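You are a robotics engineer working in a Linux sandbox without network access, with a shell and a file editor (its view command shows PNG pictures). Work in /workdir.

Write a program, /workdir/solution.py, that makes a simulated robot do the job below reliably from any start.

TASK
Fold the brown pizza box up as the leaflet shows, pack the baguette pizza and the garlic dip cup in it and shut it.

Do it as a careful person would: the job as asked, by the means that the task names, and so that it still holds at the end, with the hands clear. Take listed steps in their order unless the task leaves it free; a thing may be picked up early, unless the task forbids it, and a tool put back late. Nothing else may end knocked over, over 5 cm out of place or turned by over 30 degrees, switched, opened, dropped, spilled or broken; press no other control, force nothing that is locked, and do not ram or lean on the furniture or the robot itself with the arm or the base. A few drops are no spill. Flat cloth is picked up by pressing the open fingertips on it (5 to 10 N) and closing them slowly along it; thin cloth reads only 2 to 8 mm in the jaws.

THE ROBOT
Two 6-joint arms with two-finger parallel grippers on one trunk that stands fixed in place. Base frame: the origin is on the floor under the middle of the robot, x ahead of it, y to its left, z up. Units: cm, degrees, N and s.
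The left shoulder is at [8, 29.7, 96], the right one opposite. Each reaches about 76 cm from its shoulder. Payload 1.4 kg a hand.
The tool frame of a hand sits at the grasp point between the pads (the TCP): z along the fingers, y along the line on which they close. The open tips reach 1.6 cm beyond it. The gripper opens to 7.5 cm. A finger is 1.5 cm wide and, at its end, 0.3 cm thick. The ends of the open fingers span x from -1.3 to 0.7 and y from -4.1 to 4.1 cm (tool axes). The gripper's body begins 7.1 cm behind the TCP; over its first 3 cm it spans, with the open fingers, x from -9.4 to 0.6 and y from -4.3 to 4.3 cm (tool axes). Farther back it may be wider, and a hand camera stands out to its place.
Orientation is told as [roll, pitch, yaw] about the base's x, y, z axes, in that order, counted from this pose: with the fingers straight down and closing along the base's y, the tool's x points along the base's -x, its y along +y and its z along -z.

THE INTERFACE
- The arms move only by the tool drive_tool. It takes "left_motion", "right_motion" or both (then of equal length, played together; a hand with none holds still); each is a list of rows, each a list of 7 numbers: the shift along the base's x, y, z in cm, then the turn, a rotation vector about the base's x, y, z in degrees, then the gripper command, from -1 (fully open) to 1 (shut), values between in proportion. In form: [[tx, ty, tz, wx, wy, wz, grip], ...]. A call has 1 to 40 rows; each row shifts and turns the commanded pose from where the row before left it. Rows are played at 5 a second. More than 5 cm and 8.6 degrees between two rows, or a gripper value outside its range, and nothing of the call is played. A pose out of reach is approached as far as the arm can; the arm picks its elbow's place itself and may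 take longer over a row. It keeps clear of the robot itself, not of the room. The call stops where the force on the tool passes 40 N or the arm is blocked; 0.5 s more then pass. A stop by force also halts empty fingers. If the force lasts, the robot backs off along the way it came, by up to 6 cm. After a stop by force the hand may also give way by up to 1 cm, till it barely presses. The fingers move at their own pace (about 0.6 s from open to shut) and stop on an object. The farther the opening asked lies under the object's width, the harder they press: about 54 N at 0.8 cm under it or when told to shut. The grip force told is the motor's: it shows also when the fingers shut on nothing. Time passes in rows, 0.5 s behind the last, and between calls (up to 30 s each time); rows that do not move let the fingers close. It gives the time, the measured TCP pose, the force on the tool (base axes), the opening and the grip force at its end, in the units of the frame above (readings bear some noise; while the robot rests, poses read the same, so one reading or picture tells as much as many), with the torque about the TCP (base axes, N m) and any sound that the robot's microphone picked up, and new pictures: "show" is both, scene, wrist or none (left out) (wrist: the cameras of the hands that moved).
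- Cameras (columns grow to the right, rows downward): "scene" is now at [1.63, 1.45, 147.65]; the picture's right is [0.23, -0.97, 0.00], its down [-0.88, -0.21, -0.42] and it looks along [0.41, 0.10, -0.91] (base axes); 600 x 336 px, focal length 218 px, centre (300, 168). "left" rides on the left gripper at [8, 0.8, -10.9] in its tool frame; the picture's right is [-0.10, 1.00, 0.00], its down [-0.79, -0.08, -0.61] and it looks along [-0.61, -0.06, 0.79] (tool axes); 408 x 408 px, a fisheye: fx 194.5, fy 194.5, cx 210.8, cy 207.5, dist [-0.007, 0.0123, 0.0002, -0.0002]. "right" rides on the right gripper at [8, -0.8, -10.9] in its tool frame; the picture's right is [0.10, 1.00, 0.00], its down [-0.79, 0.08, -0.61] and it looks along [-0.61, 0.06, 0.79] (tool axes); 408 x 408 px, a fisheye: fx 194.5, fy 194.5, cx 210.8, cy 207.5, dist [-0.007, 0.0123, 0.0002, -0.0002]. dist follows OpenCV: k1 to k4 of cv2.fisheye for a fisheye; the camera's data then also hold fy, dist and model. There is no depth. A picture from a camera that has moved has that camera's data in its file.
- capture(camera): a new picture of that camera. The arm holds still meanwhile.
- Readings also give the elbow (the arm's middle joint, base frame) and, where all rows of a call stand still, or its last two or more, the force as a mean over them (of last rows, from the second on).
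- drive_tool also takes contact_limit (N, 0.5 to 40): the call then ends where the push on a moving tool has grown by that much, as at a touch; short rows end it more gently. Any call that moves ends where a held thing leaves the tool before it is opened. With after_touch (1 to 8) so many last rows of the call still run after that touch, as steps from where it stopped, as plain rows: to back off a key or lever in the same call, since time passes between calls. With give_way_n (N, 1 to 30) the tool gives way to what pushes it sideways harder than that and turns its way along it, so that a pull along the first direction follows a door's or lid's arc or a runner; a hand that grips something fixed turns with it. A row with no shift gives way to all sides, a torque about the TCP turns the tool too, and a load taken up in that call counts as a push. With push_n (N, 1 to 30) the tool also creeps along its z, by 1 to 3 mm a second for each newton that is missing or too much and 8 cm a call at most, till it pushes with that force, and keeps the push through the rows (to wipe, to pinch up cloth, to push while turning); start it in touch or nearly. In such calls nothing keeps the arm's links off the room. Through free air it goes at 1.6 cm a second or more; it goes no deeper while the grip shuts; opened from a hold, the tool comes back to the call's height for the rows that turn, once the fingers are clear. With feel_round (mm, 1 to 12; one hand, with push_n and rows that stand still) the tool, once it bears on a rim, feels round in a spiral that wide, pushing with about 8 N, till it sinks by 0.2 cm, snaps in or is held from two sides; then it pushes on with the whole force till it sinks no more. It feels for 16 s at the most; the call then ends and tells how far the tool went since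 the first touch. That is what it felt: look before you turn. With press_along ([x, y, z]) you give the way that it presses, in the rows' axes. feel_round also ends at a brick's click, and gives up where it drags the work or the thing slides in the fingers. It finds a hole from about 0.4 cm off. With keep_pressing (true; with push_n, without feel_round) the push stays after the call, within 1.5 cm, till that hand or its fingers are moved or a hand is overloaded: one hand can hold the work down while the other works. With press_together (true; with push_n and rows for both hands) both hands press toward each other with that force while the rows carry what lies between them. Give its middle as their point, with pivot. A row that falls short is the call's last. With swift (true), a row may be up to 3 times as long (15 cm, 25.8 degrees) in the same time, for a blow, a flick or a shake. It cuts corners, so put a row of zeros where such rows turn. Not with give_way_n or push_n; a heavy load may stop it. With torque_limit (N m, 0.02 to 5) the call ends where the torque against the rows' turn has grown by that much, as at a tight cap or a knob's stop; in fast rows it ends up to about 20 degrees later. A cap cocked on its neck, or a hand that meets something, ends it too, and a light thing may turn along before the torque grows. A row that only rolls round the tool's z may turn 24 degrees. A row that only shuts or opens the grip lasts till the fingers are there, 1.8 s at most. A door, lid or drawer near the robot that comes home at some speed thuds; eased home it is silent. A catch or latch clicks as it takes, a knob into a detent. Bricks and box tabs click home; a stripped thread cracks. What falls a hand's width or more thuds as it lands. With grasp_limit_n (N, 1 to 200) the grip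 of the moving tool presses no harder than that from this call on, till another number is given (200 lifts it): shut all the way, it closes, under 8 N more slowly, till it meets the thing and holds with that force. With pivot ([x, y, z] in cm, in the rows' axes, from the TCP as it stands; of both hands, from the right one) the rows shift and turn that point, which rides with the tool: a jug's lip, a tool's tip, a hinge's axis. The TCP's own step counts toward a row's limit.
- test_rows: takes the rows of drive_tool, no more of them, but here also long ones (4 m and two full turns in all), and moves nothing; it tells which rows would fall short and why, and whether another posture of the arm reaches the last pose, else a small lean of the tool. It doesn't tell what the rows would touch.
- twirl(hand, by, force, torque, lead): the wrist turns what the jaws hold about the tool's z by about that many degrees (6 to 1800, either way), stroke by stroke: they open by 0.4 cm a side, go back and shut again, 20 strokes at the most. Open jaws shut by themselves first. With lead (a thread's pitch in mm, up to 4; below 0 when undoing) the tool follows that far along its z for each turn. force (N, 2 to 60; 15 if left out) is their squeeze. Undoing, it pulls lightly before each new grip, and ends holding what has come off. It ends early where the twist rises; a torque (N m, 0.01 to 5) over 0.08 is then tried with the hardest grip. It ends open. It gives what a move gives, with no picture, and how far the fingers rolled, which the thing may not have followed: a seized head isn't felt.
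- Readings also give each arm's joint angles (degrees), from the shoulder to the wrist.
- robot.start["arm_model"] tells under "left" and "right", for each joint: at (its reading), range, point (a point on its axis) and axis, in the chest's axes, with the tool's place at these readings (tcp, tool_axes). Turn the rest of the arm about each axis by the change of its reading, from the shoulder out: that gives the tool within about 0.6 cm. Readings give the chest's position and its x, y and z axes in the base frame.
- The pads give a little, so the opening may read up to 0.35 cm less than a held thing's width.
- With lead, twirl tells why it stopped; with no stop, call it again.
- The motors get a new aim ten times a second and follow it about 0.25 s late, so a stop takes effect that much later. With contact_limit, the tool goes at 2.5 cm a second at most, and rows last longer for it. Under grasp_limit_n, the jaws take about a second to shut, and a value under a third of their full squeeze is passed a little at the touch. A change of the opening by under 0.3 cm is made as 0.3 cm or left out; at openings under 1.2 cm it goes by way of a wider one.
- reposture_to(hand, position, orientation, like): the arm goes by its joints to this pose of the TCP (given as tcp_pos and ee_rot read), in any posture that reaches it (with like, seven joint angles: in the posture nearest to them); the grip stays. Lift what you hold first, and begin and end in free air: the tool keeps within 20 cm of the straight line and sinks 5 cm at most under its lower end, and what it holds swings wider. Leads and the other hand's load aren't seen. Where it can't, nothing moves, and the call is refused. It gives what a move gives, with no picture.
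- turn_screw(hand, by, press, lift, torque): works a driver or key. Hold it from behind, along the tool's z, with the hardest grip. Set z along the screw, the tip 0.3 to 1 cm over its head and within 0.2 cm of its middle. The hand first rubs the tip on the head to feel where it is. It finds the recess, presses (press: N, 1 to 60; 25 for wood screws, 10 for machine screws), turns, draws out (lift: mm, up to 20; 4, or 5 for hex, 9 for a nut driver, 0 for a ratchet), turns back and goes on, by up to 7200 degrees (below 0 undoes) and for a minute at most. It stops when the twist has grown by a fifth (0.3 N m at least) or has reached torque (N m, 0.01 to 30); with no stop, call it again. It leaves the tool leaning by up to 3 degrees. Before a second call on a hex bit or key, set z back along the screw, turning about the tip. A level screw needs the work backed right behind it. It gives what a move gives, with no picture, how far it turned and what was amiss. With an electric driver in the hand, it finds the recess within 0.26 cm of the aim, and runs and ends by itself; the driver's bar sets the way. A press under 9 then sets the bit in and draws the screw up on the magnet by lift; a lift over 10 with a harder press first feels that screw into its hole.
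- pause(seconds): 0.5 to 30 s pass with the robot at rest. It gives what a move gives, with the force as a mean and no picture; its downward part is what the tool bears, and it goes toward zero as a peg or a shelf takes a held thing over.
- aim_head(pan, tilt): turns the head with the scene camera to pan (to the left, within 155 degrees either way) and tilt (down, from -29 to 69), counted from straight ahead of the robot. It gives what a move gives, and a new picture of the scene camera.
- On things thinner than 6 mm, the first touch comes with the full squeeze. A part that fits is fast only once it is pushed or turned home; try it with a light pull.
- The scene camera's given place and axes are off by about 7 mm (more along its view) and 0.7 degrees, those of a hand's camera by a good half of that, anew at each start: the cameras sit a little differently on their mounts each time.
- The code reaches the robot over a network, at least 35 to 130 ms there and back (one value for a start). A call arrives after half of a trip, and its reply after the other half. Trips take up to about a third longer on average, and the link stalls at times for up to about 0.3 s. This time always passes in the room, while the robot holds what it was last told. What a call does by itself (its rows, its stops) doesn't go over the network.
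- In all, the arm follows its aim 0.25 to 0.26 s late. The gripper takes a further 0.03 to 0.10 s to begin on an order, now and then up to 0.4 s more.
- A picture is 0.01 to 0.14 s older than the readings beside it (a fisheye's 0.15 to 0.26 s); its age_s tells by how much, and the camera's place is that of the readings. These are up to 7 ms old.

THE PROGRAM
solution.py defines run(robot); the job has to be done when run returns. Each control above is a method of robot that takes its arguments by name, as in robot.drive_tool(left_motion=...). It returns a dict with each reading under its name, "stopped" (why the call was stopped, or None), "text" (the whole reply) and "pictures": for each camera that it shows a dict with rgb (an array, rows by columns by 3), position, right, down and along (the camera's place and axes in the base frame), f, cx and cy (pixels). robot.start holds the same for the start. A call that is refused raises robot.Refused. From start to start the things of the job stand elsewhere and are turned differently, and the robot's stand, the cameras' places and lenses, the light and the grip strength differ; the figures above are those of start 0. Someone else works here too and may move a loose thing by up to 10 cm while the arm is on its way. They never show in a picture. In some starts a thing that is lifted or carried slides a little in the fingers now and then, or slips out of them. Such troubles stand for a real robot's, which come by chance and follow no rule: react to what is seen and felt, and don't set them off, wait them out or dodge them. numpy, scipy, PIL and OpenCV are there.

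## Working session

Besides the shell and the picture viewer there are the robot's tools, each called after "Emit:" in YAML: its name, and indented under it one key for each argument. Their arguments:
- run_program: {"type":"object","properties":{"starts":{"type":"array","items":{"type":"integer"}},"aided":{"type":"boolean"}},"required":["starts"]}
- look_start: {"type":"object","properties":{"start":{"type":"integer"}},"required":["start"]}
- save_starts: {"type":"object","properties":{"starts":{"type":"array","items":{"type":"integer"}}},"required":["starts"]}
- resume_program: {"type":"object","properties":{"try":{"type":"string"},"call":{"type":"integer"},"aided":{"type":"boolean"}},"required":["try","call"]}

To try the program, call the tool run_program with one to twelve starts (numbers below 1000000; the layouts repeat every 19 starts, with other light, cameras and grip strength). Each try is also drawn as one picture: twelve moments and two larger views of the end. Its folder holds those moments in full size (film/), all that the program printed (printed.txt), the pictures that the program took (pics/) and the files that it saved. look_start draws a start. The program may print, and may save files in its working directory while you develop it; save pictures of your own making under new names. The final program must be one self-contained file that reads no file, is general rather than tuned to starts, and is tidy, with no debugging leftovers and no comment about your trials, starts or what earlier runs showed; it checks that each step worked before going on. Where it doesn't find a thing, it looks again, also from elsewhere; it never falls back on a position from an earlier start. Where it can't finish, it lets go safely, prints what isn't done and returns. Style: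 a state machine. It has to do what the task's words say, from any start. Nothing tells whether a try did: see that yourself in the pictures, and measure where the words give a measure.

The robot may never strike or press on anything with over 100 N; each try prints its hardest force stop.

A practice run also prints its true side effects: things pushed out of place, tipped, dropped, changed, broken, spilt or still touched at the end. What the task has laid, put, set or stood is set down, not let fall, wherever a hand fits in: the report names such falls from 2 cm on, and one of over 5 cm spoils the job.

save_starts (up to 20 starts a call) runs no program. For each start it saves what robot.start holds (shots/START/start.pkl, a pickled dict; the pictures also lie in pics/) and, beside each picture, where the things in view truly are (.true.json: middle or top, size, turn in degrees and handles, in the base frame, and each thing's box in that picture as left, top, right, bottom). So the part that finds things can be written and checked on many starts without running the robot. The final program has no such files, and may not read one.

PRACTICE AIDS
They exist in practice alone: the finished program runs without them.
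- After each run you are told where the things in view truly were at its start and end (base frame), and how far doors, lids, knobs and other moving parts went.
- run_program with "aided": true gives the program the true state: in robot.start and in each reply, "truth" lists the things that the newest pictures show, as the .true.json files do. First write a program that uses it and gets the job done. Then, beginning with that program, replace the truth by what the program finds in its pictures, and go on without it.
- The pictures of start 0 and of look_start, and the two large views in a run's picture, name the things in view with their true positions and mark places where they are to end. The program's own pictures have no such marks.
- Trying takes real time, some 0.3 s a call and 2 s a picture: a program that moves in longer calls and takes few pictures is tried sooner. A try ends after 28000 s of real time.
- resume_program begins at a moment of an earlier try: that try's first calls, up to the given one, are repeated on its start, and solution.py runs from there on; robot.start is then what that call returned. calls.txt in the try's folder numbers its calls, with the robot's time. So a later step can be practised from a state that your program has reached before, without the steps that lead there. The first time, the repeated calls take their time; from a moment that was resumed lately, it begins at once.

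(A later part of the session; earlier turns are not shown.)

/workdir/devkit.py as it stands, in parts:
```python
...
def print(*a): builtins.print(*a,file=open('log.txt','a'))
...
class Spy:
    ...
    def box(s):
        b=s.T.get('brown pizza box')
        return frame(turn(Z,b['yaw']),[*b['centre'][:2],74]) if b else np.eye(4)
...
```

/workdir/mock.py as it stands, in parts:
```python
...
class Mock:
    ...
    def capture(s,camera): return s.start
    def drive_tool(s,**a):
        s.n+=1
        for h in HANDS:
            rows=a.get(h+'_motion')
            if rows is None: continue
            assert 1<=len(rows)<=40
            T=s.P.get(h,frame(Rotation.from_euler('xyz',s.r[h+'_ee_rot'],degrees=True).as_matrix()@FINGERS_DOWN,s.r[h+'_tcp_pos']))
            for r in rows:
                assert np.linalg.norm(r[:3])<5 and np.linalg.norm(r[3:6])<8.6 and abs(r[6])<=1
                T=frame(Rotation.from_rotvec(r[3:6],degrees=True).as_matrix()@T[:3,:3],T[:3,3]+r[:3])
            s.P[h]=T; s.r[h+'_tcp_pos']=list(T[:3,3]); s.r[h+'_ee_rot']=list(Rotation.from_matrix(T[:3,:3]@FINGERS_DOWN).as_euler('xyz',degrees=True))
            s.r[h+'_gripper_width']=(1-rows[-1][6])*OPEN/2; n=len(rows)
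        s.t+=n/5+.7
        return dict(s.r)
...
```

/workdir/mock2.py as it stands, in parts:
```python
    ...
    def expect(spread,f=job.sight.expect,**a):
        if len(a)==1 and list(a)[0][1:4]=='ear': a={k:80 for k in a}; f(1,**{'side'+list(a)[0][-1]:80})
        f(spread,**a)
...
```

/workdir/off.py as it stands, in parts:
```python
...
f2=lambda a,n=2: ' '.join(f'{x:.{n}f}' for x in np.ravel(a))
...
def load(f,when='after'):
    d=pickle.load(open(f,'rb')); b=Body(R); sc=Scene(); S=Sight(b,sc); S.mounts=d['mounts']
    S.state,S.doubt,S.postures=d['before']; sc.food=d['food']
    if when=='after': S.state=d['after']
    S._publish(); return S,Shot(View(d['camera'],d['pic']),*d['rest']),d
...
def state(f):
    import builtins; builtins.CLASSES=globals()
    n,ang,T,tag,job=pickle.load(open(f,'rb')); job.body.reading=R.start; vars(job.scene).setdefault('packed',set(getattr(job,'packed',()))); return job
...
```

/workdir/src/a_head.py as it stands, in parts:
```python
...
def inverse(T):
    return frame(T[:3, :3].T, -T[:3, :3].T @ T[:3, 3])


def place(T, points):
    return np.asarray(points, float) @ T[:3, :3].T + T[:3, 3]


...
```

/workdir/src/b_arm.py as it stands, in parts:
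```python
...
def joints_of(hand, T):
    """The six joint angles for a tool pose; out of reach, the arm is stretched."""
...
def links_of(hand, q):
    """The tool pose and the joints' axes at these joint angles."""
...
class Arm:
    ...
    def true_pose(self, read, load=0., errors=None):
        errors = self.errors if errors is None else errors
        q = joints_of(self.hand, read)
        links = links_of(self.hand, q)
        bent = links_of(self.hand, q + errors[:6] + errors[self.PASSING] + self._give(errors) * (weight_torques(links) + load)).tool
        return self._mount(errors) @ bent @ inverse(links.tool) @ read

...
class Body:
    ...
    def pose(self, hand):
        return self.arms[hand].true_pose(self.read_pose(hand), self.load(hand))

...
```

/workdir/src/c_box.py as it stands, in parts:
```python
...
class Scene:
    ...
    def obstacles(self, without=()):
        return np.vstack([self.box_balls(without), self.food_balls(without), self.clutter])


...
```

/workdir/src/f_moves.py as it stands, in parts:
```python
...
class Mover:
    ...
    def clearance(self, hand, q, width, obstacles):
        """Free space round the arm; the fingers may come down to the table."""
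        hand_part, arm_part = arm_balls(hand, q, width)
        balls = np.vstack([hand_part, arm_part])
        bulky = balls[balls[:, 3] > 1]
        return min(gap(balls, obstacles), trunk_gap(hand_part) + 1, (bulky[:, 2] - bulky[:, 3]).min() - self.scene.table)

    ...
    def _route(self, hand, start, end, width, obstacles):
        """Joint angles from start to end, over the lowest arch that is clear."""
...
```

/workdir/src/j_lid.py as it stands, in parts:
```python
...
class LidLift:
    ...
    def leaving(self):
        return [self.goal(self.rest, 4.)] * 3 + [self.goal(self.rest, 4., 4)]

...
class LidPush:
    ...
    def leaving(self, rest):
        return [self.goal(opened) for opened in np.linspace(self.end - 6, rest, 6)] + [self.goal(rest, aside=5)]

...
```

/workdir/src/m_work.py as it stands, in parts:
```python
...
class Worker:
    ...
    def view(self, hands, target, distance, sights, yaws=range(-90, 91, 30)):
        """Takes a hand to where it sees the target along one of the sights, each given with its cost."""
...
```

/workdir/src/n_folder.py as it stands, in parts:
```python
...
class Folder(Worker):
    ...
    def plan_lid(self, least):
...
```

Emit:
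run_program:
  starts: [1,2,4,9,12,14]
  aided: true

```text
start 1: the program ran to its end; ended at 1419 s after 574 calls; force stops 0; side effects: none; picture: runs/066_start1/film.png
truly, at the start (base frame, cm): brown pizza box middle [48.4, 15.7, 74.1], turned -8.0 degrees; baguette pizza middle [40.5, -15.4, 75.3], turned 47.0 degrees; brown pizza box inside top [48.5, 15.9, 74.3], turned -8.0 degrees; garlic dip cup middle [66.9, -14.9, 75.4], turned 3.0 degrees; brown pizza box left side middle [37.3, 17.3, 74.1], turned to 0.0 degrees (shut 90.0, open 0.0); brown pizza box left back ear middle [39.0, 28.8, 74.1], turned to 0.0 degrees (shut 90.0, open 0.0); brown pizza box left front ear middle [35.7, 5.5, 74.1], turned to -0.0 degrees (shut 90.0, open 0.0); brown pizza box back wall middle [50.1, 27.3, 74.1], turned to -0.0 degrees (shut 90.0, open 0.0); brown pizza box front wall middle [46.8, 4.1, 74.1], turned to -0.0 degrees (shut 90.0, open 0.0); brown pizza box wall top middle [46.4, 1.6, 74.1], turned to 0.0 degrees (shut 90.0, open 0.0); brown pizza box inner wall middle [46.1, -0.8, 74.1], turned to 0.0 degrees (shut 90.0, open 0.0); brown pizza box left lid wing middle [41.6, 40.1, 74.1], turned to 0.0 degrees (shut 90.0, open 0.0); brown pizza box right side middle [59.5, 14.1, 74.1], turned to 0.0 degrees (shut 90.0, open 0.0); brown pizza box lid middle [51.7, 38.4, 74.1], turned to 0.0 degrees (shut 90.0, open 0.0); brown pizza box right back ear middle [61.2, 25.6, 74.1], turned to 0.0 degrees (shut 90.0, open 0.0); brown pizza box right front ear middle [57.8, 2.3, 74.1], turned to -0.0 degrees (shut 90.0, open 0.0)
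truly, at the end (base frame, cm): brown pizza box middle [38.1, 4.1, 74.1], turned -3.0 degrees; brown pizza box inside top [38.1, 4.3, 74.3], turned -3.0 degrees
truly, parts that move: brown pizza box left side turns from 90 (shut) to 0 (open) degrees: 0 at the start, 0 to 145.7 on the way, 89.4 at the end; brown pizza box left back ear turns from 90 (shut) to 0 (open) degrees: 0 at the start, -26.9 to 158.1 on the way, 89.4 at the end; brown pizza box left front ear turns from 90 (shut) to 0 (open) degrees: -0 at the start, -27 to 154.2 on the way, 89.5 at the end; brown pizza box back wall turns from 90 (shut) to 0 (open) degrees: -0 at the start, -0.1 to 90.6 on the way, 87.6 at the end; brown pizza box front wall turns from 90 (shut) to 0 (open) degrees: -0 at the start, -0.1 to 90.7 on the way, 89.3 at the end; brown pizza box wall top turns from 90 (shut) to 0 (open) degrees: 0 at the start, 0 to 97.4 on the way, 85.3 at the end; brown pizza box inner wall turns from 90 (shut) to 0 (open) degrees: 0 at the start, 0 to 109.6 on the way, 93.7 at the end; brown pizza box left lid wing turns from 90 (shut) to 0 (open) degrees: 0 at the start, 0 to 156.1 on the way, 89.7 at the end

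start 2: the program ran to its end; ended at 1509 s after 642 calls; force stops 0; side effects: none; picture: runs/066_start2/film.png
truly, at the start (base frame, cm): brown pizza box middle [39.1, 21.7, 74.1], turned 15.0 degrees; baguette pizza middle [30.0, -1.8, 75.3], turned -38.0 degrees; brown pizza box inside top [39.1, 21.8, 74.3], turned 15.0 degrees; garlic dip cup middle [57.3, -10.7, 75.4], turned -122.0 degrees; brown pizza box back wall middle [36.2, 33.0, 74.1], turned to -0.0 degrees (shut 90.0, open 0.0); brown pizza box left side middle [28.3, 18.8, 74.1], turned to 0.0 degrees (shut 90.0, open 0.0); brown pizza box left back ear middle [25.4, 30.1, 74.1], turned to 0.0 degrees (shut 90.0, open 0.0); brown pizza box right side middle [50.0, 24.5, 74.1], turned to 0.0 degrees (shut 90.0, open 0.0); brown pizza box right back ear middle [47.0, 35.8, 74.1], turned to 0.0 degrees (shut 90.0, open 0.0); brown pizza box front wall middle [42.1, 10.3, 74.1], turned to -0.0 degrees (shut 90.0, open 0.0); brown pizza box left front ear middle [31.3, 7.3, 74.1], turned to -0.0 degrees (shut 90.0, open 0.0); brown pizza box lid middle [33.3, 43.8, 74.1], turned to 0.0 degrees (shut 90.0, open 0.0); brown pizza box wall top middle [42.8, 7.9, 74.1], turned to 0.0 degrees (shut 90.0, open 0.0); brown pizza box left lid wing middle [23.3, 41.5, 74.1], turned to 0.0 degrees (shut 90.0, open 0.0); brown pizza box inner wall middle [43.4, 5.6, 74.1], turned to 0.0 degrees (shut 90.0, open 0.0); brown pizza box right front ear middle [53.0, 13.0, 74.1], turned to -0.0 degrees (shut 90.0, open 0.0)
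truly, at the end (base frame, cm): brown pizza box middle [37.8, 13.8, 74.2], turned 13.0 degrees; baguette pizza middle [27.8, -9.4, 75.3], turned -59.0 degrees; brown pizza box inside top [37.8, 13.9, 74.3], turned 13.0 degrees; garlic dip cup middle [57.3, -10.7, 75.4], turned -122.0 degrees; brown pizza box lid flap middle [30.1, 46.5, 74.2], turned to 0.1 degrees (shut 90.0, open 0.0); brown pizza box left lid wing middle [22.5, 34.0, 74.2], turned to 0.3 degrees (shut 90.0, open 0.0); brown pizza box lid middle [32.5, 36.1, 74.1], turned to 0.0 degrees (shut 90.0, open 0.0); brown pizza box right lid wing middle [40.8, 38.3, 75.8], turned to 91.9 degrees (shut 90.0, open 0.0); brown pizza box left back ear middle [29.3, 21.0, 76.3], turned to 94.2 degrees (shut 90.0, open 0.0); brown pizza box back wall middle [35.1, 25.2, 74.2], turned to -0.0 degrees (shut 90.0, open 0.0); brown pizza box right back ear middle [42.2, 24.3, 76.3], turned to 87.9 degrees (shut 90.0, open 0.0)
truly, parts that move: brown pizza box back wall turns from 90 (shut) to 0 (open) degrees: -0 at the start, -0.1 to 0.1 on the way, -0 at the end; brown pizza box left side turns from 90 (shut) to 0 (open) degrees: 0 at the start, 0 to 145.1 on the way, 88.8 at the end; brown pizza box left back ear turns from 90 (shut) to 0 (open) degrees: 0 at the start, -25 to 170.7 on the way, 94.2 at the end; brown pizza box right side turns from 90 (shut) to 0 (open) degrees: 0 at the start, 0 to 148.4 on the way, 88.9 at the end; brown pizza box right back ear turns from 90 (shut) to 0 (open) degrees: 0 at the start, -28.5 to 159.8 on the way, 87.9 at the end; brown pizza box front wall turns from 90 (shut) to 0 (open) degrees: -0 at the start, -0.1 to 90.7 on the way, 89.3 at the end; brown pizza box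 left front ear turns from 90 (shut) to 0 (open) degrees: -0 at the start, -25 to 156.4 on the way, 89.5 at the end; brown pizza box lid turns from 90 (shut) to 0 (open) degrees: 0 at the start, -0.1 to 0.1 on the way, 0 at the end

start 4: the program ran to its end; ended at 1414 s after 564 calls; force stops 0; side effects: none; picture: runs/066_start4/film.png
truly, at the start (base frame, cm): brown pizza box middle [43.1, 31.6, 74.1], turned 9.0 degrees; baguette pizza middle [40.6, -1.4, 75.3], turned 18.0 degrees; brown pizza box inside top [43.1, 31.7, 74.3], turned 9.0 degrees; garlic dip cup middle [59.2, -0.3, 75.4], turned -167.0 degrees; brown pizza box left side middle [32.1, 29.7, 74.1], turned to 0.0 degrees (shut 90.0, open 0.0); brown pizza box left back ear middle [30.2, 41.2, 74.1], turned to 0.0 degrees (shut 90.0, open 0.0); brown pizza box left front ear middle [34.1, 17.9, 74.1], turned to -0.0 degrees (shut 90.0, open 0.0); brown pizza box back wall middle [41.2, 43.1, 74.1], turned to -0.0 degrees (shut 90.0, open 0.0); brown pizza box front wall middle [45.1, 20.0, 74.1], turned to -0.0 degrees (shut 90.0, open 0.0); brown pizza box wall top middle [45.5, 17.5, 74.1], turned to 0.0 degrees (shut 90.0, open 0.0); brown pizza box left lid wing middle [29.2, 52.8, 74.1], turned to 0.0 degrees (shut 90.0, open 0.0); brown pizza box inner wall middle [45.9, 15.1, 74.1], turned to 0.0 degrees (shut 90.0, open 0.0); brown pizza box right side middle [54.2, 33.4, 74.1], turned to 0.0 degrees (shut 90.0, open 0.0); brown pizza box lid middle [39.4, 54.2, 74.1], turned to 0.0 degrees (shut 90.0, open 0.0); brown pizza box right back ear middle [52.3, 44.9, 74.1], turned to 0.0 degrees (shut 90.0, open 0.0); brown pizza box right front ear middle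 [56.2, 21.6, 74.1], turned to -0.0 degrees (shut 90.0, open 0.0)
truly, at the end (base frame, cm): brown pizza box middle [38.5, 4.5, 74.1], turned -1.0 degrees; baguette pizza middle [39.6, 5.2, 75.6], turned -49.0 degrees; brown pizza box inside top [38.5, 4.7, 74.3], turned -1.0 degrees; garlic dip cup middle [67.2, 2.0, 75.4], turned -168.0 degrees; brown pizza box lid flap middle [39.2, 30.7, 90.2], turned to 65.3 degrees (shut 90.0, open 0.0); brown pizza box left lid wing middle [30.4, 23.7, 84.2], turned to 91.8 degrees (shut 90.0, open 0.0); brown pizza box lid middle [39.0, 24.3, 82.7], turned to 2.0 degrees (shut 90.0, open 0.0); brown pizza box right lid wing middle [47.6, 23.2, 84.2], turned to 90.5 degrees (shut 90.0, open 0.0)
truly, parts that move: brown pizza box left side turns from 90 (shut) to 0 (open) degrees: 0 at the start, 0 to 146.6 on the way, 88.9 at the end; brown pizza box left back ear turns from 90 (shut) to 0 (open) degrees: 0 at the start, -27.9 to 172 on the way, 95.1 at the end; brown pizza box left front ear turns from 90 (shut) to 0 (open) degrees: -0 at the start, -27.9 to 153.7 on the way, 89.5 at the end; brown pizza box back wall turns from 90 (shut) to 0 (open) degrees: -0 at the start, -0.1 to 90.6 on the way, 38.4 at the end; brown pizza box front wall turns from 90 (shut) to 0 (open) degrees: -0 at the start, -0.1 to 91.1 on the way, 89.3 at the end; brown pizza box wall top turns from 90 (shut) to 0 (open) degrees: 0 at the start, 0 to 97.6 on the way, 86.5 at the end; brown pizza box left lid wing turns from 90 (shut) to 0 (open) degrees: 0 at the start, 0 to 158.9 on the way, 91.8 at the end; brown pizza box inner wall turns from 90 (shut) to 0 (open) degrees: 0 at the start, -1.3 to 107.2 on the way, 92.6 at the end

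start 9: the program ran to its end; ended at 1474 s after 589 calls; force stops 0; side effects: none; picture: runs/066_start9/film.png
truly, at the start (base frame, cm): brown pizza box middle [43.5, 11.6, 74.1], turned -3.0 degrees; baguette pizza middle [38.4, -13.2, 75.3], turned -17.0 degrees; brown pizza box inside top [43.5, 11.7, 74.3], turned -3.0 degrees; garlic dip cup middle [60.5, -10.7, 75.4], turned 27.0 degrees; brown pizza box left front ear middle [31.8, 0.2, 74.1], turned to -0.0 degrees (shut 90.0, open 0.0); brown pizza box inner wall middle [42.8, -5.1, 74.1], turned to 0.0 degrees (shut 90.0, open 0.0); brown pizza box wall top middle [42.9, -2.6, 74.1], turned to 0.0 degrees (shut 90.0, open 0.0); brown pizza box left side middle [32.3, 12.1, 74.1], turned to 0.0 degrees (shut 90.0, open 0.0); brown pizza box front wall middle [43.0, -0.1, 74.1], turned to -0.0 degrees (shut 90.0, open 0.0); brown pizza box left back ear middle [32.9, 23.7, 74.1], turned to 0.0 degrees (shut 90.0, open 0.0); brown pizza box back wall middle [44.1, 23.3, 74.1], turned to -0.0 degrees (shut 90.0, open 0.0); brown pizza box left lid wing middle [34.4, 35.2, 74.1], turned to 0.0 degrees (shut 90.0, open 0.0); brown pizza box right front ear middle [54.2, -0.9, 74.1], turned to -0.0 degrees (shut 90.0, open 0.0); brown pizza box lid middle [44.6, 34.5, 74.1], turned to 0.0 degrees (shut 90.0, open 0.0); brown pizza box right side middle [54.7, 11.0, 74.1], turned to 0.0 degrees (shut 90.0, open 0.0); brown pizza box right back ear middle [55.3, 22.7, 74.1], turned to 0.0 degrees (shut 90.0, open 0.0)
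truly, at the end (base frame, cm): brown pizza box middle [39.6, 16.7, 74.1], turned -2.0 degrees; brown pizza box inside top [39.6, 16.9, 74.3], turned -2.0 degrees; brown pizza box left back ear middle [33.2, 26.1, 76.3], turned to 89.3 degrees (shut 90.0, open 0.0); brown pizza box back wall middle [39.9, 26.4, 76.3], turned to 87.2 degrees (shut 90.0, open 0.0); brown pizza box left lid wing middle [31.0, 17.4, 76.4], turned to 89.9 degrees (shut 90.0, open 0.0); brown pizza box left side middle [30.5, 17.0, 76.3], turned to 89.7 degrees (shut 90.0, open 0.0); brown pizza box lid middle [39.6, 17.4, 78.1], turned to 94.9 degrees (shut 90.0, open 0.0)
truly, parts that move: brown pizza box left front ear turns from 90 (shut) to 0 (open) degrees: -0 at the start, -38.6 to 150.1 on the way, 89.5 at the end; brown pizza box inner wall turns from 90 (shut) to 0 (open) degrees: 0 at the start, 0 to 109.6 on the way, 88.9 at the end; brown pizza box wall top turns from 90 (shut) to 0 (open) degrees: 0 at the start, 0 to 95.2 on the way, 90.1 at the end; brown pizza box left side turns from 90 (shut) to 0 (open) degrees: 0 at the start, 0 to 149.1 on the way, 89.7 at the end; brown pizza box front wall turns from 90 (shut) to 0 (open) degrees: -0 at the start, -0.1 to 90.7 on the way, 89.3 at the end; brown pizza box left back ear turns from 90 (shut) to 0 (open) degrees: 0 at the start, -38.6 to 171.9 on the way, 89.3 at the end; brown pizza box back wall turns from 90 (shut) to 0 (open) degrees: -0 at the start, -0.1 to 90.6 on the way, 87.2 at the end; brown pizza box left lid wing turns from 90 (shut) to 0 (open) degrees: 0 at the start, 0 to 157.4 on the way, 89.9 at the end

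start 12: the program ran to its end; ended at 1570 s after 645 calls; force stops 0; side effects: baguette pizza broken; picture: runs/066_start12/film.png
truly, at the start (base frame, cm): brown pizza box middle [48.6, 17.3, 74.1], turned -16.0 degrees; baguette pizza middle [46.9, -7.4, 75.3], turned -160.0 degrees; brown pizza box inside top [48.7, 17.5, 74.3], turned -16.0 degrees; garlic dip cup middle [65.4, 2.3, 75.4], turned 54.0 degrees; brown pizza box left side middle [37.8, 20.4, 74.1], turned to 0.0 degrees (shut 90.0, open 0.0); brown pizza box left back ear middle [41.0, 31.6, 74.1], turned to 0.0 degrees (shut 90.0, open 0.0); brown pizza box left front ear middle [34.6, 8.9, 74.1], turned to -0.0 degrees (shut 90.0, open 0.0); brown pizza box back wall middle [51.8, 28.6, 74.1], turned to -0.0 degrees (shut 90.0, open 0.0); brown pizza box front wall middle [45.4, 6.0, 74.1], turned to -0.0 degrees (shut 90.0, open 0.0); brown pizza box wall top middle [44.7, 3.6, 74.1], turned to 0.0 degrees (shut 90.0, open 0.0); brown pizza box left lid wing middle [45.1, 42.5, 74.1], turned to 0.0 degrees (shut 90.0, open 0.0); brown pizza box inner wall middle [44.1, 1.3, 74.1], turned to 0.0 degrees (shut 90.0, open 0.0); brown pizza box lid middle [54.9, 39.4, 74.1], turned to 0.0 degrees (shut 90.0, open 0.0); brown pizza box right side middle [59.4, 14.3, 74.1], turned to 0.0 degrees (shut 90.0, open 0.0); brown pizza box right back ear middle [62.6, 25.5, 74.1], turned to 0.0 degrees (shut 90.0, open 0.0); brown pizza box right front ear middle [56.1, 2.8, 74.1], turned to -0.0 degrees (shut 90.0, open 0.0)
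truly, at the end (base frame, cm): brown pizza box middle [41.1, -0.2, 74.1], turned -9.0 degrees; baguette pizza middle [40.5, 1.4, 75.6], turned -145.0 degrees; brown pizza box inside top [41.1, -0.1, 74.3], turned -9.0 degrees; garlic dip cup middle [44.6, -4.7, 75.7], turned 46.0 degrees; brown pizza box lid flap middle [45.3, 26.6, 89.2], turned to 64.6 degrees (shut 90.0, open 0.0); brown pizza box left lid wing middle [35.6, 20.4, 83.5], turned to 90.6 degrees (shut 90.0, open 0.0); brown pizza box lid middle [44.2, 19.9, 82.0], turned to 2.6 degrees (shut 90.0, open 0.0)
truly, parts that move: brown pizza box left side turns from 90 (shut) to 0 (open) degrees: 0 at the start, 0 to 146.8 on the way, 89 at the end; brown pizza box left back ear turns from 90 (shut) to 0 (open) degrees: 0 at the start, -28.3 to 164.8 on the way, 90.6 at the end; brown pizza box left front ear turns from 90 (shut) to 0 (open) degrees: -0 at the start, -28.4 to 154 on the way, 89.5 at the end; brown pizza box back wall turns from 90 (shut) to 0 (open) degrees: -0 at the start, -0.1 to 90.6 on the way, 34.4 at the end; brown pizza box front wall turns from 90 (shut) to 0 (open) degrees: -0 at the start, -0.1 to 90.7 on the way, 89.3 at the end; brown pizza box wall top turns from 90 (shut) to 0 (open) degrees: 0 at the start, 0 to 97.1 on the way, 88.1 at the end; brown pizza box left lid wing turns from 90 (shut) to 0 (open) degrees: 0 at the start, 0 to 156 on the way, 90.6 at the end; brown pizza box inner wall turns from 90 (shut) to 0 (open) degrees: 0 at the start, 0 to 103.8 on the way, 90.9 at the end

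start 14: the program ran to its end; ended at 1344 s after 558 calls; force stops 1, the hardest at 40 N; side effects: none; picture: runs/066_start14/film.png
truly, at the start (base frame, cm): brown pizza box middle [42.3, 7.5, 74.1], turned 5.0 degrees; baguette pizza middle [42.9, -18.7, 75.3], turned 151.0 degrees; brown pizza box inside top [42.3, 7.6, 74.3], turned 5.0 degrees; garlic dip cup middle [59.8, -13.9, 75.4], turned -13.0 degrees; brown pizza box left side middle [31.2, 6.5, 74.1], turned to 0.0 degrees (shut 90.0, open 0.0); brown pizza box left back ear middle [30.2, 18.1, 74.1], turned to 0.0 degrees (shut 90.0, open 0.0); brown pizza box back wall middle [41.3, 19.2, 74.1], turned to -0.0 degrees (shut 90.0, open 0.0); brown pizza box left front ear middle [32.2, -5.4, 74.1], turned to -0.0 degrees (shut 90.0, open 0.0); brown pizza box left lid wing middle [30.1, 29.7, 74.1], turned to 0.0 degrees (shut 90.0, open 0.0); brown pizza box inner wall middle [43.8, -9.1, 74.1], turned to 0.0 degrees (shut 90.0, open 0.0); brown pizza box front wall middle [43.4, -4.2, 74.1], turned to -0.0 degrees (shut 90.0, open 0.0); brown pizza box lid middle [40.4, 30.3, 74.1], turned to 0.0 degrees (shut 90.0, open 0.0); brown pizza box wall top middle [43.6, -6.7, 74.1], turned to 0.0 degrees (shut 90.0, open 0.0); brown pizza box right side middle [53.5, 8.4, 74.1], turned to 0.0 degrees (shut 90.0, open 0.0); brown pizza box right back ear middle [52.5, 20.1, 74.1], turned to 0.0 degrees (shut 90.0, open 0.0); brown pizza box right lid wing middle [50.6, 31.5, 74.1], turned to 0.0 degrees (shut 90.0, open 0.0)
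truly, at the end (base frame, cm): brown pizza box middle [38.4, 5.3, 74.1], turned 0.0 degrees; brown pizza box inside top [38.4, 5.4, 74.3], turned 0.0 degrees
truly, parts that move: brown pizza box left side turns from 90 (shut) to 0 (open) degrees: 0 at the start, 0 to 146.5 on the way, 89.5 at the end; brown pizza box left back ear turns from 90 (shut) to 0 (open) degrees: 0 at the start, -27.7 to 162.2 on the way, 92 at the end; brown pizza box back wall turns from 90 (shut) to 0 (open) degrees: -0 at the start, -0.1 to 90.6 on the way, 88.9 at the end; brown pizza box left front ear turns from 90 (shut) to 0 (open) degrees: -0 at the start, -27.6 to 151.5 on the way, 89.5 at the end; brown pizza box left lid wing turns from 90 (shut) to 0 (open) degrees: 0 at the start, 0 to 155.4 on the way, 88.9 at the end; brown pizza box inner wall turns from 90 (shut) to 0 (open) degrees: 0 at the start, -0.1 to 109.3 on the way, 94.4 at the end; brown pizza box front wall turns from 90 (shut) to 0 (open) degrees: -0 at the start, -0.1 to 90.7 on the way, 89.3 at the end; brown pizza box lid turns from 90 (shut) to 0 (open) degrees: 0 at the start, -1.5 to 93.2 on the way, 93.2 at the end
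```

```bash
cd /workdir; for f in runs/066_*; do echo "== $f"; cat $f/printed.txt | cut -c1-200 | head -12; grep -h "===\|CRASH\|END" $f/log.txt | cut -c1-170 | tail -3; done
```

```text
== runs/066_start1
=== shut at #554 t=1355 #554 
=== done at #572 t=1407 #572 bear-=89 back=88 lid=94 flap=86
END t=1419 #574 side-=89 bear-=89 fear-=90 back=88 front=89 top=85 inner=94 wing-=90 side+=89 lid=94 bear+=89 fear+=90 flap=86 wing+=90
== runs/066_start12
=== shut at #641 t=1566 #641 
=== shut at #644 t=1569 #644 
END t=1569 #645 side-=89 bear-=91 fear-=90 back=34 front=89 top=88 wing-=91 inner=91 lid=3 side+=89 bear+=90 fear+=90 wing+=89 flap=65
== runs/066_start14
=== shut at #538 t=1282 #538 
=== done at #556 t=1332 #556 bear-=92 back=89 lid=93 flap=87
END t=1344 #558 side-=90 bear-=92 back=89 fear-=90 wing-=89 inner=94 front=89 lid=93 top=85 side+=90 bear+=92 wing+=89 flap=87 fear+=90
== runs/066_start2
=== crease_lid at #618 t=1457 #618 
=== crease_lid at #625 t=1468 #625 
END t=1508 #642 back=-0 side-=89 bear-=94 side+=89 bear+=88 front=89 fear-=90 lid=0 top=86 wing-=0 inner=93 fear+=90 flap=0 wing+=92
== runs/066_start4
=== pack at #550 t=1356 #550 
=== pack at #558 t=1385 #558 
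END t=1414 #564 side-=89 bear-=95 fear-=90 back=38 front=89 top=86 wing-=92 inner=93 side+=89 lid=2 bear+=88 fear+=90 flap=65 wing+=90
== runs/066_start9
=== shut at #568 t=1403 #568 
=== done at #587 t=1462 #587 bear-=89 back=87 lid=95 bear+=89 flap=85
END t=1474 #589 fear-=90 inner=89 top=90 side-=90 front=89 bear-=89 back=87 wing-=90 fear+=90 lid=95 side+=90 bear+=89 flap=85 wing+=90
```

```bash
cd /workdir; echo == 2; sed -n '/=== crease_lid/,$p' runs/066_start2/log.txt | cut -c1-150 | head -60
```

```text
== 2
=== crease_lid at #366 t=894 #366 top=86 inner=93
STROKE #372 t905 from 0 end 30 0.0 0.0 1.0 1.0 inset 0.85 z -0.10 skew -0.4
  felt 0.45
  -> #375 wing+=5
STROKE #382 t932 from 6 end 60 0.0 0.0 -1.0 1.0 inset 2.26 z -0.15 skew -0.1
  felt 2.28
  -> #385 wing+=28
  #389 see l ok 206 1.00 0.2 -0.5 -0.1 -0.9 wing+=24/28~3
  #391 see l ok 153 0.99 0.2 -0.5 -0.1 -0.8 
STROKE #398 t969 from 28 end 110 0.0 0.0 -1.0 1.0 inset 2.78 z -0.13 skew 0.0
  felt 2.75
  -> #401 wing+=46
  #404 see l ok 112 0.99 0.3 -0.5 -0.1 -0.9 wing+=40/46~2
  #406 see l ok 196 0.98 0.4 -0.4 -0.1 -0.8 wing+=42/46~2
  #409 see l ok 112 1.01 0.4 -0.4 -0.1 -0.7 wing+=42/46~1
STROKE #411 t997 from 42 end 110 0.0 0.0 -1.0 1.0 inset 2.76 z -0.08 skew 0.0
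  -> #414 wing+=57
  #416 see l ok 113 1.00 0.4 -0.5 -0.1 -0.7 wing+=53/57~2
  #419 see l ok 120 1.00 0.4 -0.4 -0.1 -0.5 wing+=54/57~1
STROKE #421 t1017 from 53 end 154 0.0 0.0 -1.0 1.0 inset 4.40 z -0.04 skew 0.0
  -> #424 wing+=89
  #426 see l ok 197 0.97 0.4 -0.5 -0.1 -0.5 
STROKE #431 t1048 from 0 end 30 0.0 -15.0 -1.0 1.0 inset 1.06 z 0.13 skew 0.4
  felt 1.04
  -> #434 
STROKE #443 t1075 from 1 end 30 0.0 -15.0 -1.0 1.0 inset 1.01 z 0.14 skew 0.5
  felt 0.93
  -> #446 
  #453 see l ok 218 1.04 0.1 -0.5 -0.1 0.4 wing+=86/89~1
STROKE #455 t1102 from 1 end 30 0.0 -15.0 -1.0 1.0 inset 0.98 z 0.15 skew 0.6
  felt 0.86
  -> #458 
  #462 see l ok 205 1.00 0.2 -0.5 -0.1 -0.4 
  #465 see l ok 214 1.04 0.1 -0.4 -0.1 -0.5 wing+=85/89~1
STROKE #467 t1129 from 1 end 30 0.0 -15.0 -1.0 1.0 inset 1.04 z 0.16 skew 0.3
  felt 0.86
  -> #470 
  #474 see l ok 215 1.00 0.2 -0.5 -0.1 -0.2 wing+=86/89~1
  #477 see l ok 216 1.04 0.1 -0.4 -0.1 -0.3 wing+=85/89~1
STROKE #479 t1155 from 1 end 30 0.0 -15.0 -1.0 1.0 inset 1.02 z 0.17 skew 0.1
  felt 0.93
  -> #482 
  #486 see l ok 205 1.00 0.1 -0.5 -0.1 0.2 wing+=86/89~1
  #489 see l ok 214 1.04 0.1 -0.5 -0.1 0.0 wing+=85/89~1
STROKE #491 t1182 from 1 end 30 0.0 -15.0 -1.0 1.0 inset 1.05 z 0.22 skew 0.0
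  felt 0.93
  -> #494 
STROKE #503 t1208 from 1 end 30 0.0 -15.0 -1.0 1.0 inset 0.90 z 0.21 skew 0.2
  felt 0.75
  -> #506 
STROKE #515 t1234 from 1 end 30 0.0 -15.0 -1.0 1.0 inset 0.89 z 0.24 skew 0.1
  felt 0.64
  -> #518 
STROKE #527 t1261 from 2 end 30 0.0 -15.0 -1.0 1.0 inset 0.86 z 0.23 skew 0.3
  felt 0.71
  -> #530 
  #534 see l ok 205 1.00 0.1 -0.5 -0.1 0.2 wing+=86/89~1
  #537 see l ok 216 1.04 0.1 -0.4 -0.1 0.1 wing+=85/89~1
STROKE #539 t1287 from 2 end 30 0.0 -15.0 -1.0 1.0 inset 0.86 z 0.23 skew 0.3
  felt 0.49
```

```bash
cd /workdir && echo == 4; sed -n '/=== pack/,$p' runs/066_start4/log.txt | cut -c1-150 | head -30; echo == 12; grep -n "food\|CARRY\|held\|SLIDE\|slid\|===\|: \|moved" runs/066_start12/log.txt | cut -c1-150 | head -90
```

```text
== 4
=== pack at #505 t=1217 #505 back=39 lid=2 flap=65
  #507 food baguette  57.1 -8.9 -1.5 true 56.9 -8.9 75.3 -2.0 0.0
CARRY right baguette 57.1 -8.9 -1.5 -> 39.8 5.5 -46.2 true 56.9 -8.9 75.3 -2.0 0.0
  #511 food baguette  57.2 -9.0 -1.5 true 56.9 -8.9 75.3 -2.0 0.0
  #514 ! stopped in row 6 (right hand): the held thing left the tool; the commanded pose is now the measured one
  #514 held right 4.27 4.9 0.5 -0.0 -0.9 true 57.0 -8.9 75.3 -1.0 0.0
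  #515 held right 4.27 5.0 0.3 -0.4 -0.9 true 39.4 5.2 80.6 -47.0 0.0
  #516 food baguette {'held': True} 39.4 5.7 -43.5 true 39.4 5.2 80.6 -47.0 0.0
  #519 see r ok 147 0.82 0.4 -0.3 0.1 -0.1 lid=5/2~1
  #519 food baguette  40.2 4.9 -48.0 true 39.6 5.2 75.6 -49.0 0.0
  #521 food baguette  40.0 4.9 -49.5 true 39.6 5.2 75.6 -49.0 0.0
  #523 food cup  67.1 1.8 0.0 true 67.2 2.0 75.4 -168.0 0.0
pack: no way to carry the cup
  #526 see s ok 353 1.00 0.3 -0.1 0.1 -0.1 
=== pack at #526 t=1268 #526 
  #528 food baguette  40.0 5.0 -49.5 true 39.6 5.2 75.6 -49.0 0.0
  #530 food cup  67.3 2.1 0.0 true 67.2 2.0 75.4 -168.0 0.0
pack: no way to carry the cup
=== pack at #534 t=1297 #534 
  #536 food baguette  39.9 5.0 -48.0 true 39.6 5.2 75.6 -49.0 0.0
  #538 food cup  67.2 2.2 0.0 true 67.2 2.0 75.4 -168.0 0.0
pack: no way to carry the cup
=== pack at #542 t=1326 #542 
  #544 food baguette  39.9 5.0 -48.0 true 39.6 5.2 75.6 -49.0 0.0
  #546 food cup  67.3 2.1 0.0 true 67.2 2.0 75.4 -168.0 0.0
pack: no way to carry the cup
=== pack at #550 t=1356 #550 
  #552 food baguette  39.8 5.0 -49.5 true 39.6 5.2 75.6 -49.0 0.0
  #554 food cup  67.2 2.1 0.0 true 67.2 2.0 75.4 -168.0 0.0
pack: no way to carry the cup
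== 12
1:=== make_room at #23 t=56 #23 
2:SLIDE 48.8 17.4 -15.5 -> 43.0 15.0 -2.0
3:  #25 food baguette  47.2 -7.2 21.0 true 46.9 -7.4 75.3 -160.0 0.0
4:CARRY right baguette 47.2 -7.2 21.0 -> 58.0 -8.8 30.0 true 46.9 -7.4 75.3 -160.0 0.0
5:  #27 food baguette  47.2 -7.1 21.0 true 46.9 -7.4 75.3 -160.0 0.0
6:  #30 held right 4.37 5.6 0.5 0.2 -0.9 true 46.8 -7.3 75.3 -159.0 0.0
7:  #31 ! stopped in row 10 (right hand): the held thing left the tool; the commanded pose is now the measured one
8:  #31 held right 4.3 2.0 0.4 0.2 -0.9 true 53.3 -8.4 75.3 -155.0 2.0
9:  #32 held right 4.29 2.0 0.4 0.2 -0.9 true 56.9 -9.1 75.3 -151.0 1.0
10:  #33 food baguette {'held': True} False true 56.9 -9.1 75.3 -151.0 1.0
11:  #36 food baguette  57.9 -8.6 30.0 true 57.6 -8.9 75.3 -151.0 1.0
12:  slide from 48.8 17.5 -15.5 ('left', '0 4', '1.0 0.0 0.0', '0.0 0.0 -1.0')
13:  #41 box moved -4.8 -1.6 6.0
14:  slide from 43.9 15.8 -9.0 ('left', '0 4', '1.0 0.0 0.0', '0.0 0.0 -1.0')
15:  #49 box moved -0.7 -0.4 2.0
16:  slide from 43.2 15.4 -6.8 ('left', '0 4', '0.9 -0.5 0.0', '0.0 0.0 -1.0')
17:  slide from 43.0 15.3 -6.5 ('left', '0 4', '0.9 -0.5 0.0', '0.0 0.0 -1.0')
18:  slid 43.0 15.3 -6.5
19:=== raise_sides at #68 t=145 #68 
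58:=== fold_ears at #195 t=454 #195 
79:  #277 box moved 0.5 -0.1 0.0
82:=== roll_front at #280 t=688 #280 
95:  #322 ! heard: click, click
96:=== lock_front at #324 t=794 #324 side-=89 fear-=90 front=89 top=80 inner=99 fear+=90
98:=== crease_lid at #332 t=816 #332 top=88 inner=91
179:=== raise_back at #549 t=1330 #549 
182:  #563 box moved -0.7 -10.2 1.0
186:  #576 box moved -0.7 -5.0 -1.0
188:=== pack at #577 t=1409 #577 back=34 lid=3 flap=65
190:  #579 food baguette  57.6 -8.4 30.0 true 57.6 -8.9 75.3 -151.0 1.0
191:CARRY right baguette 57.6 -8.4 30.0 -> 40.6 1.4 37.1 true 57.6 -8.9 75.3 -151.0 1.0
192:  #581 food baguette  57.7 -8.5 30.0 true 57.6 -8.9 75.3 -151.0 1.0
193:  #584 ! stopped in row 5 (right hand): the held thing left the tool; the commanded pose is now the measured one
194:  #584 held right 4.29 1.5 0.4 0.3 -0.9 true 57.5 -8.7 75.3 -150.0 1.0
195:  #585 held right 4.29 1.5 0.4 0.3 -0.9 true 40.0 0.9 76.9 -143.0 2.0
196:  #586 food baguette {'held': True} 40.0 0.8 39.0 true 40.0 0.9 76.9 -143.0 2.0
198:  #589 food baguette  40.9 1.7 37.5 true 40.5 1.4 75.6 -145.0 1.0
199:  #591 food baguette  40.7 1.6 36.0 true 40.5 1.4 75.6 -145.0 1.0
200:  #593 food cup  65.0 2.5 0.0 true 65.4 2.3 75.4 54.0 0.0
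201:CARRY left cup 65.0 2.5 0.0 -> 45.0 -4.4 -38.0 true 65.4 2.3 75.4 54.0 0.0
203:  #596 food cup  False true 65.4 2.3 75.4 54.0 0.0
204:pack: the cup has been moved
206:=== pack at #600 t=1471 #600 
207:  #602 food baguette  40.7 1.5 36.0 true 40.5 1.4 75.6 -145.0 1.0
208:  #604 food cup  65.3 2.6 0.0 true 65.4 2.3 75.4 54.0 0.0
209:CARRY left cup 65.3 2.6 0.0 -> 45.1 -4.5 -8.2 true 65.4 2.3 75.4 54.0 0.0
210:  #606 food cup  False true 65.4 2.3 75.4 54.0 0.0
211:pack: the cup has been moved
212:=== pack at #610 t=1500 #610 
213:  #612 food baguette  40.8 1.6 36.0 true 40.5 1.4 75.6 -145.0 1.0
214:  #614 food cup  65.3 2.6 0.0 true 65.4 2.3 75.4 54.0 0.0
215:CARRY left cup 65.3 2.6 0.0 -> 45.1 -4.5 -8.2 true 65.4 2.3 75.4 54.0 0.0
216:  #616 food cup  65.8 3.5 0.0 true 65.4 2.3 75.4 54.0 0.0
217:  #619 held left 5.08 5.7 0.4 -0.5 -0.8 true 64.8 2.1 75.5 53.0 0.0
218:  #620 held left 5.08 5.6 0.3 -0.5 -0.8 true 45.0 -4.7 80.0 46.0 1.0
219:  #621 food cup {'held': True} False true 45.0 -4.7 80.0 46.0 1.0
220:  #624 food cup  45.0 -4.9 -8.2 true 44.6 -4.7 75.7 46.0 0.0
221:  #626 food baguette  40.7 1.5 36.0 true 40.5 1.4 75.6 -145.0 1.0
222:  #628 food cup  44.9 -4.5 -8.2 true 44.6 -4.7 75.7 46.0 0.0
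223:=== shut at #628 t=1547 #628 
224:SLIDE 41.4 -0.0 -8.3 -> 43.0 5.0 -6.0
225:  slide from 41.4 -0.0 -8.3 None
226:  slide from 41.4 -0.0 -8.3 None
227:shut: cannot slide the box
228:=== shut at #632 t=1556 #632 
229:SLIDE 41.4 -0.1 -8.3 -> 43.0 5.0 -6.0
230:  slide from 41.4 -0.1 -8.3 None
231:  slide from 41.4 -0.1 -8.3 None
232:shut: cannot slide the box
233:=== shut at #635 t=1560 #635 
234:SLIDE 41.4 -0.1 -8.3 -> 43.0 5.0 -6.0
235:  slide from 41.4 -0.1 -8.3 None
236:  slide from 41.4 -0.1 -8.3 None
237:shut: cannot slide the box
238:=== shut at #638 t=1563 #638 
239:SLIDE 41.4 -0.1 -8.3 -> 43.0 5.0 -6.0
240:  slide from 41.4 -0.1 -8.3 None
241:  slide from 41.4 -0.1 -8.3 None
242:shut: cannot slide the box
243:=== shut at #641 t=1566 #641 
244:SLIDE 41.4 -0.1 -8.3 -> 43.0 5.0 -6.0
245:  slide from 41.4 -0.1 -8.3 None
246:  slide from 41.4 -0.1 -8.3 None
247:shut: cannot slide the box
248:=== shut at #644 t=1569 #644 
249:SLIDE 41.4 -0.1 -8.3 -> 43.0 5.0 -6.0
250:  slide from 41.4 -0.1 -8.3 None
251:  slide from 41.4 -0.1 -8.3 None
252:shut: cannot slide the box
253:Not done: shut
```

```bash
cd /workdir; grep -H "box moved\|! stop\|! [lr]" runs/066_*/log.txt | cut -c10-130 | head -50; cat > st.py <<'EOF'
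import re,glob,sys
rows=[]
for f in sorted(sum((glob.glob(f'runs/{r}_*/log.txt') for r in sys.argv[1:]),[])):
    L=open(f).read().split('\n'); out=[]
    for i,l in enumerate(L):
        if l.startswith('==='): out.append('|')
        m=re.match(r'STROKE #\d+ t\d+ from (\S+) end (\S+) (\S+) (\S+) (\S+) (\S+) inset (\S+) z (\S+)',l)
        if m:
            r=next((x for x in L[i+1:i+8] if x.startswith('  ->')),''); a=re.findall(r'(side.|wing.|flap|inner|top)=(-?\d+)',r)
            a=sum(int(v) for k,v in a) if a and a[0][0] in('inner','top') else (max(a,key=lambda p:int(p[1]) if p[0][:4]!='side' or len(a)==1 else int(p[1]))[1] if a else '-')
            roll=float(m[4]); out.append(f"{m[1]}>{m[2]}{'r%+d'%roll if roll else ''}:{a}")
    print(f.split('/')[1][4:],re.sub(r'(\| )+','| ',' '.join(out[:62])))
EOF
python3 st.py 066
```

```text
start1/log.txt:  #30 ! stopped in row 7 (right hand): the held thing left the tool; the commanded pose is now the measure
start1/log.txt:  #40 box moved -8.8 -0.9 3.0
start1/log.txt:  #48 box moved -0.7 0.0 1.0
start1/log.txt:  #95 box moved -0.8 0.1 -1.0
start1/log.txt:  #280 box moved 0.5 -0.1 0.0
start1/log.txt:  #492 box moved 0.4 -1.9 3.0
start1/log.txt:  #509 box moved -0.5 -10.2 -2.0
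start1/log.txt:  #531 ! stopped in row 7 (right hand): the held thing left the tool; the commanded pose is now the measur
start1/log.txt:  #566 box moved -0.1 1.2 1.0
start12/log.txt:  #31 ! stopped in row 10 (right hand): the held thing left the tool; the commanded pose is now the measu
start12/log.txt:  #41 box moved -4.8 -1.6 6.0
start12/log.txt:  #49 box moved -0.7 -0.4 2.0
start12/log.txt:  #277 box moved 0.5 -0.1 0.0
start12/log.txt:  #563 box moved -0.7 -10.2 1.0
start12/log.txt:  #576 box moved -0.7 -5.0 -1.0
start12/log.txt:  #584 ! stopped in row 5 (right hand): the held thing left the tool; the commanded pose is now the measu
start14/log.txt:  #28 box moved -1.5 7.8 -4.0
start14/log.txt:  #36 box moved -0.3 0.7 0.0
start14/log.txt:  #69 box moved -0.7 0.1 -1.0
start14/log.txt:  #141 box moved 0.7 0.1 -1.0
start14/log.txt:  #141 ! stopped in row 5 (left hand): the force on the tool passed its limit at 40 N (the readings are f
start14/log.txt:  #142 box moved 0.5 0.0 1.0
start14/log.txt:  #255 box moved 0.4 -0.1 0.0
start14/log.txt:  #341 box moved -0.7 -0.2 3.0
start14/log.txt:  #375 ! left hand out of reach, approached as far as the arm can: row 8 (row 8: the arm would meet the r
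start14/log.txt:  #376 ! left hand out of reach, approached as far as the arm can: row 1 (row 1: the arm would meet the r
start14/log.txt:  #377 ! left hand out of reach, approached as far as the arm can: row 1 (row 1: the arm would meet the r
start14/log.txt:  #378 ! left hand out of reach, approached as far as the arm can: row 1 (row 1: the arm would meet the r
start14/log.txt:  #493 box moved 0.1 -10.3 -3.0
start14/log.txt:  #515 ! stopped in row 6 (right hand): the held thing left the tool; the commanded pose is now the measu
start14/log.txt:  #550 box moved -0.2 0.6 1.0
start14/log.txt:  #551 box moved 0.0 -0.8 -1.0
start2/log.txt:  #41 box moved 1.0 -4.0 -4.0
start2/log.txt:  #49 box moved 0.1 -0.8 -1.0
start2/log.txt:  #57 box moved 0.0 -0.5 -1.0
start2/log.txt:  #117 box moved -0.7 0.0 -1.0
start2/log.txt:  #148 box moved -0.4 -0.1 0.0
start2/log.txt:  #557 ! left hand out of reach, approached as far as the arm can: row 3 (row 3: the arm would meet the ro
start2/log.txt:  #558 ! left hand out of reach, approached as far as the arm can: row 1 (row 1: the arm would meet the ro
start2/log.txt:  #559 ! left hand out of reach, approached as far as the arm can: row 1 (row 1: the arm would meet the ro
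start2/log.txt:  #560 ! left hand out of reach, approached as far as the arm can: row 1 (row 1: the arm would meet the ro
start2/log.txt:  #581 ! stopped in row 8 (left hand): the arm was blocked (hand on something outside); the commanded pose
start2/log.txt:  #584 ! left hand out of reach, approached as far as the arm can: row 3 (row 3: the arm would meet the ro
start2/log.txt:  #585 ! left hand out of reach, approached as far as the arm can: row 1 (row 1: the arm would meet the ro
start2/log.txt:  #586 ! left hand out of reach, approached as far as the arm can: row 1 (row 1: the arm would meet the ro
start2/log.txt:  #587 ! left hand out of reach, approached as far as the arm can: row 1 (row 1: the arm would meet the ro
start2/log.txt:  #588 ! left hand out of reach, approached as far as the arm can: row 1 (row 1: the arm would meet the ro
start2/log.txt:  #592 ! left hand out of reach, approached as far as the arm can: row 11 (row 11: the arm would meet the 
start2/log.txt:  #593 ! left hand out of reach, approached as far as the arm can: row 1 (row 1: the arm would meet the ro
start2/log.txt:  #594 ! left hand out of reach, approached as far as the arm can: row 1 (row 1: the arm would meet the ro
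start1 | -0>30:10 8>60:24 22>110:37 39>110:57 57>132:67 68>152:83 83>158:87 -0>30:8 11>60:25 27>110:55 56>132r+15:72 73>152:85 | 76>92:87 77>92:85 | -0>60r+15:10 12>60r+15:19 | 0>30:7 8>60:23 24>110:54 50>154:90 0>30:- -4>30:12 8>60:30 27>110:56 55>154:90 -0>30:7 4>30:- 6>60:27 21>110:61 57>122:70 | |
start12 | -0>30:9 9>60:24 23>110:40 42>110:58 59>132:68 70>152:84 84>156:88 -0>30:9 13>60:22 24>110:53 55>132r+15:70 71>152:85 | 81>92:88 79>92:86 | 0>60r+15:9 10>60r+15:16 | 0>30:- 2>30:- 2>30:- 2>30:- 2>30:- 3>30:6 9>60:25 26>110:38 34>110:59 55>154:89 0>30:8 4>30:12 8>60r-15:32 27>110:60 58>154:91 -0>30:7 4>30:10 6>60:28 19>110:59 52>122:68 | |
start14 | -0>30:9 8>60:24 22>110:37 40>110:57 58>132:69 69>152:84 84>156:88 -0>30:10 12>60:22 23>110:36 38>110r+15:59 60>132:70 71>152:85 | 75>92:88 74>92:85 | -0>60r+15:9 10>60r+15:16 | 0>30:6 8>60:22 23>110:31 29>110:59 56>154:90 0>30:9 | 6>60:28 26>110:56 56>154:90 -0>30:5 2>30:- 4>30:- 5>60:27 23>110:60 58>122:69 | |
start2 | -0>30:- -1>30:2 1>30:9 8>60:23 22>110:37 37>110:57 57>132:67 65>152:82 82>160:87 -0>30:9 9>60:22 19>110r+15:36 37>110r+15:59 59>132r+15:67 68>152r+15:82 83>159r+15:86 | 75>92:88 81>92:86 | 0>60r+15:6 10>60r+15:14 | 0>30:5 6>60:28 28>110:46 42>110:57 53>154:89 0>30r-15:- 1>30r-15:- 1>30r-15:- 1>30r-15:- 1>30r-15:- 1>30r-15:- 1>30r-15:- 1>30r-15:- 2>30r-15:- 2>30r-15:- 2>30r-15:- | 86>154:92 2>30r-15:- | 1>30r-15:- | 1>30r-15:-
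start4 | -0>30:9 8>60:27 26>110:56 56>132:68 67>152:85 -0>30:8 8>60r+15:23 20>110r+15:37 39>110r+15:59 60>132r+15:69 69>152r+15:85 | 78>92:85 79>92:85 | -0>60r+15:8 9>60r+15:13 13>60r+15:15 | 0>30:9 10>60:25 26>110:55 50>154:90 0>30:8 3>30:10 5>60:23 17>60:32 27>110:62 60>154:92 -0>30:7 4>30:8 5>60:25 20>110:57 54>122:67 | |
start9 | -0>30:9 8>60:22 21>110:37 37>110:58 58>132:69 70>152:84 84>157:88 -0>30:9 10>60r+15:25 25>110r+15:56 57>132r+15:70 70>152r+15:84 84>156r+15:88 | 77>92:88 81>92:88 | -0>60r+15:8 8>60r+15:12 12>60r+15:16 | 0>30:5 7>60:20 23>110:34 31>110:58 54>154:90 0>30:- -3>30:5 2>30:8 6>60r-15:27 24>110:57 56>154r-15:91 -0>30:8 5>60:25 18>60:39 28>110:63 60>122:69 | |
```

```bash
cd /workdir && cat > t.py <<'EOF'
exec(open('off.py').read())
job=state('runs/066_start12/state_549.pkl'); sc=job.scene
o,h=job.plan_lid(0.); m=o.move; print(type(m).__name__,m.top,m.roll,m.flip,m.flap)
g=m.leaving()[-1]; job.sight.expect(3,back=14,lid=5)
print('leave',f2(place(inverse(sc.box),g.pose[:3,3]),1),f2(sc.box[:3,:3].T@g.pose[:3,2],2))
fs=sorted(glob.glob('runs/066_start12/shot_05[5-7]*.pkl')); print([f[-8:-4] for f in fs])
for f in fs:
    S,sh,d=load(f)
    if sh.view.camera=='left':
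        T=S.body.arms['left'].true_pose(sh.read,sh.load); print(f[-8:-4],f2(place(inverse(sc.box),T[:3,3]),1),{k:round(d['ang'][k]) for k in ('back','lid','flap')})
        if f[-7:-4] in('564',): end=joints_of('left',T)
start=joints_of('left',g.pose); ob=sc.obstacles()
for w in (4,7.5): print('ends',w,job.mover.clearance('left',start,w,ob),job.mover.clearance('left',end,w,ob))
r=job.mover._route('left',start,end,7.5,ob)
for q in r: print(f2(place(inverse(sc.box),links_of('left',q).tool[:3,3]),1),f'{job.mover.clearance("left",q,7.5,ob):.1f}',end=' | ')
EOF
python3 t.py; sed -n '550,577p' runs/066_start12/calls.txt | tr '\n' ';' | sed 's/ s / /g; s/drive_tool/d/g; s/capture/c/g'
```

```text
LidLift 80 -15 1 65.16867170941934
leave -1.4 30.4 15.6 0.26 -0.06 -0.96
['0552', '0556', '0564', '0567', '0571', '0577', '0579']
0556 -1.4 34.6 6.0 {'back': 0, 'lid': 0, 'flap': 68}
0564 -0.7 17.4 11.3 {'back': 22, 'lid': -1, 'flap': 64}
0571 -0.7 24.2 7.5 {'back': 21, 'lid': -2, 'flap': 64}
0577 -0.9 3.6 13.2 {'back': 34, 'lid': 3, 'flap': 65}
ends 4 4.779175555348835 6.255280392696402
ends 7.5 5.403677085029253 5.004863233654559
-0.9 27.9 14.5 3.1 | -0.5 25.3 13.5 2.4 | -0.4 22.7 12.7 3.9 | -0.4 20.0 11.9 5.0 | -0.7 17.4 11.3 5.0 | 550 1330.5 c;551 1338.4 d;552 1338.5 c;553 1340.0 d;554 1346.0 d;555 1348.4 d;556 1348.5 c;557 1350.3 d;558 1353.9 d;559 1359.7 d;560 1362.9 d;561 1364.9 d;562 1368.1 d;563 1370.4 d;564 1370.5 c;565 1371.8 c;566 1375.6 d;567 1375.7 c;568 1377.3 d;569 1382.7 d;570 1386.5 d;571 1386.6 c;572 1395.8 d;573 1396.8 d;574 1400.2 d;575 1403.2 d;576 1409.0 d;577 1409.0 c;
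```

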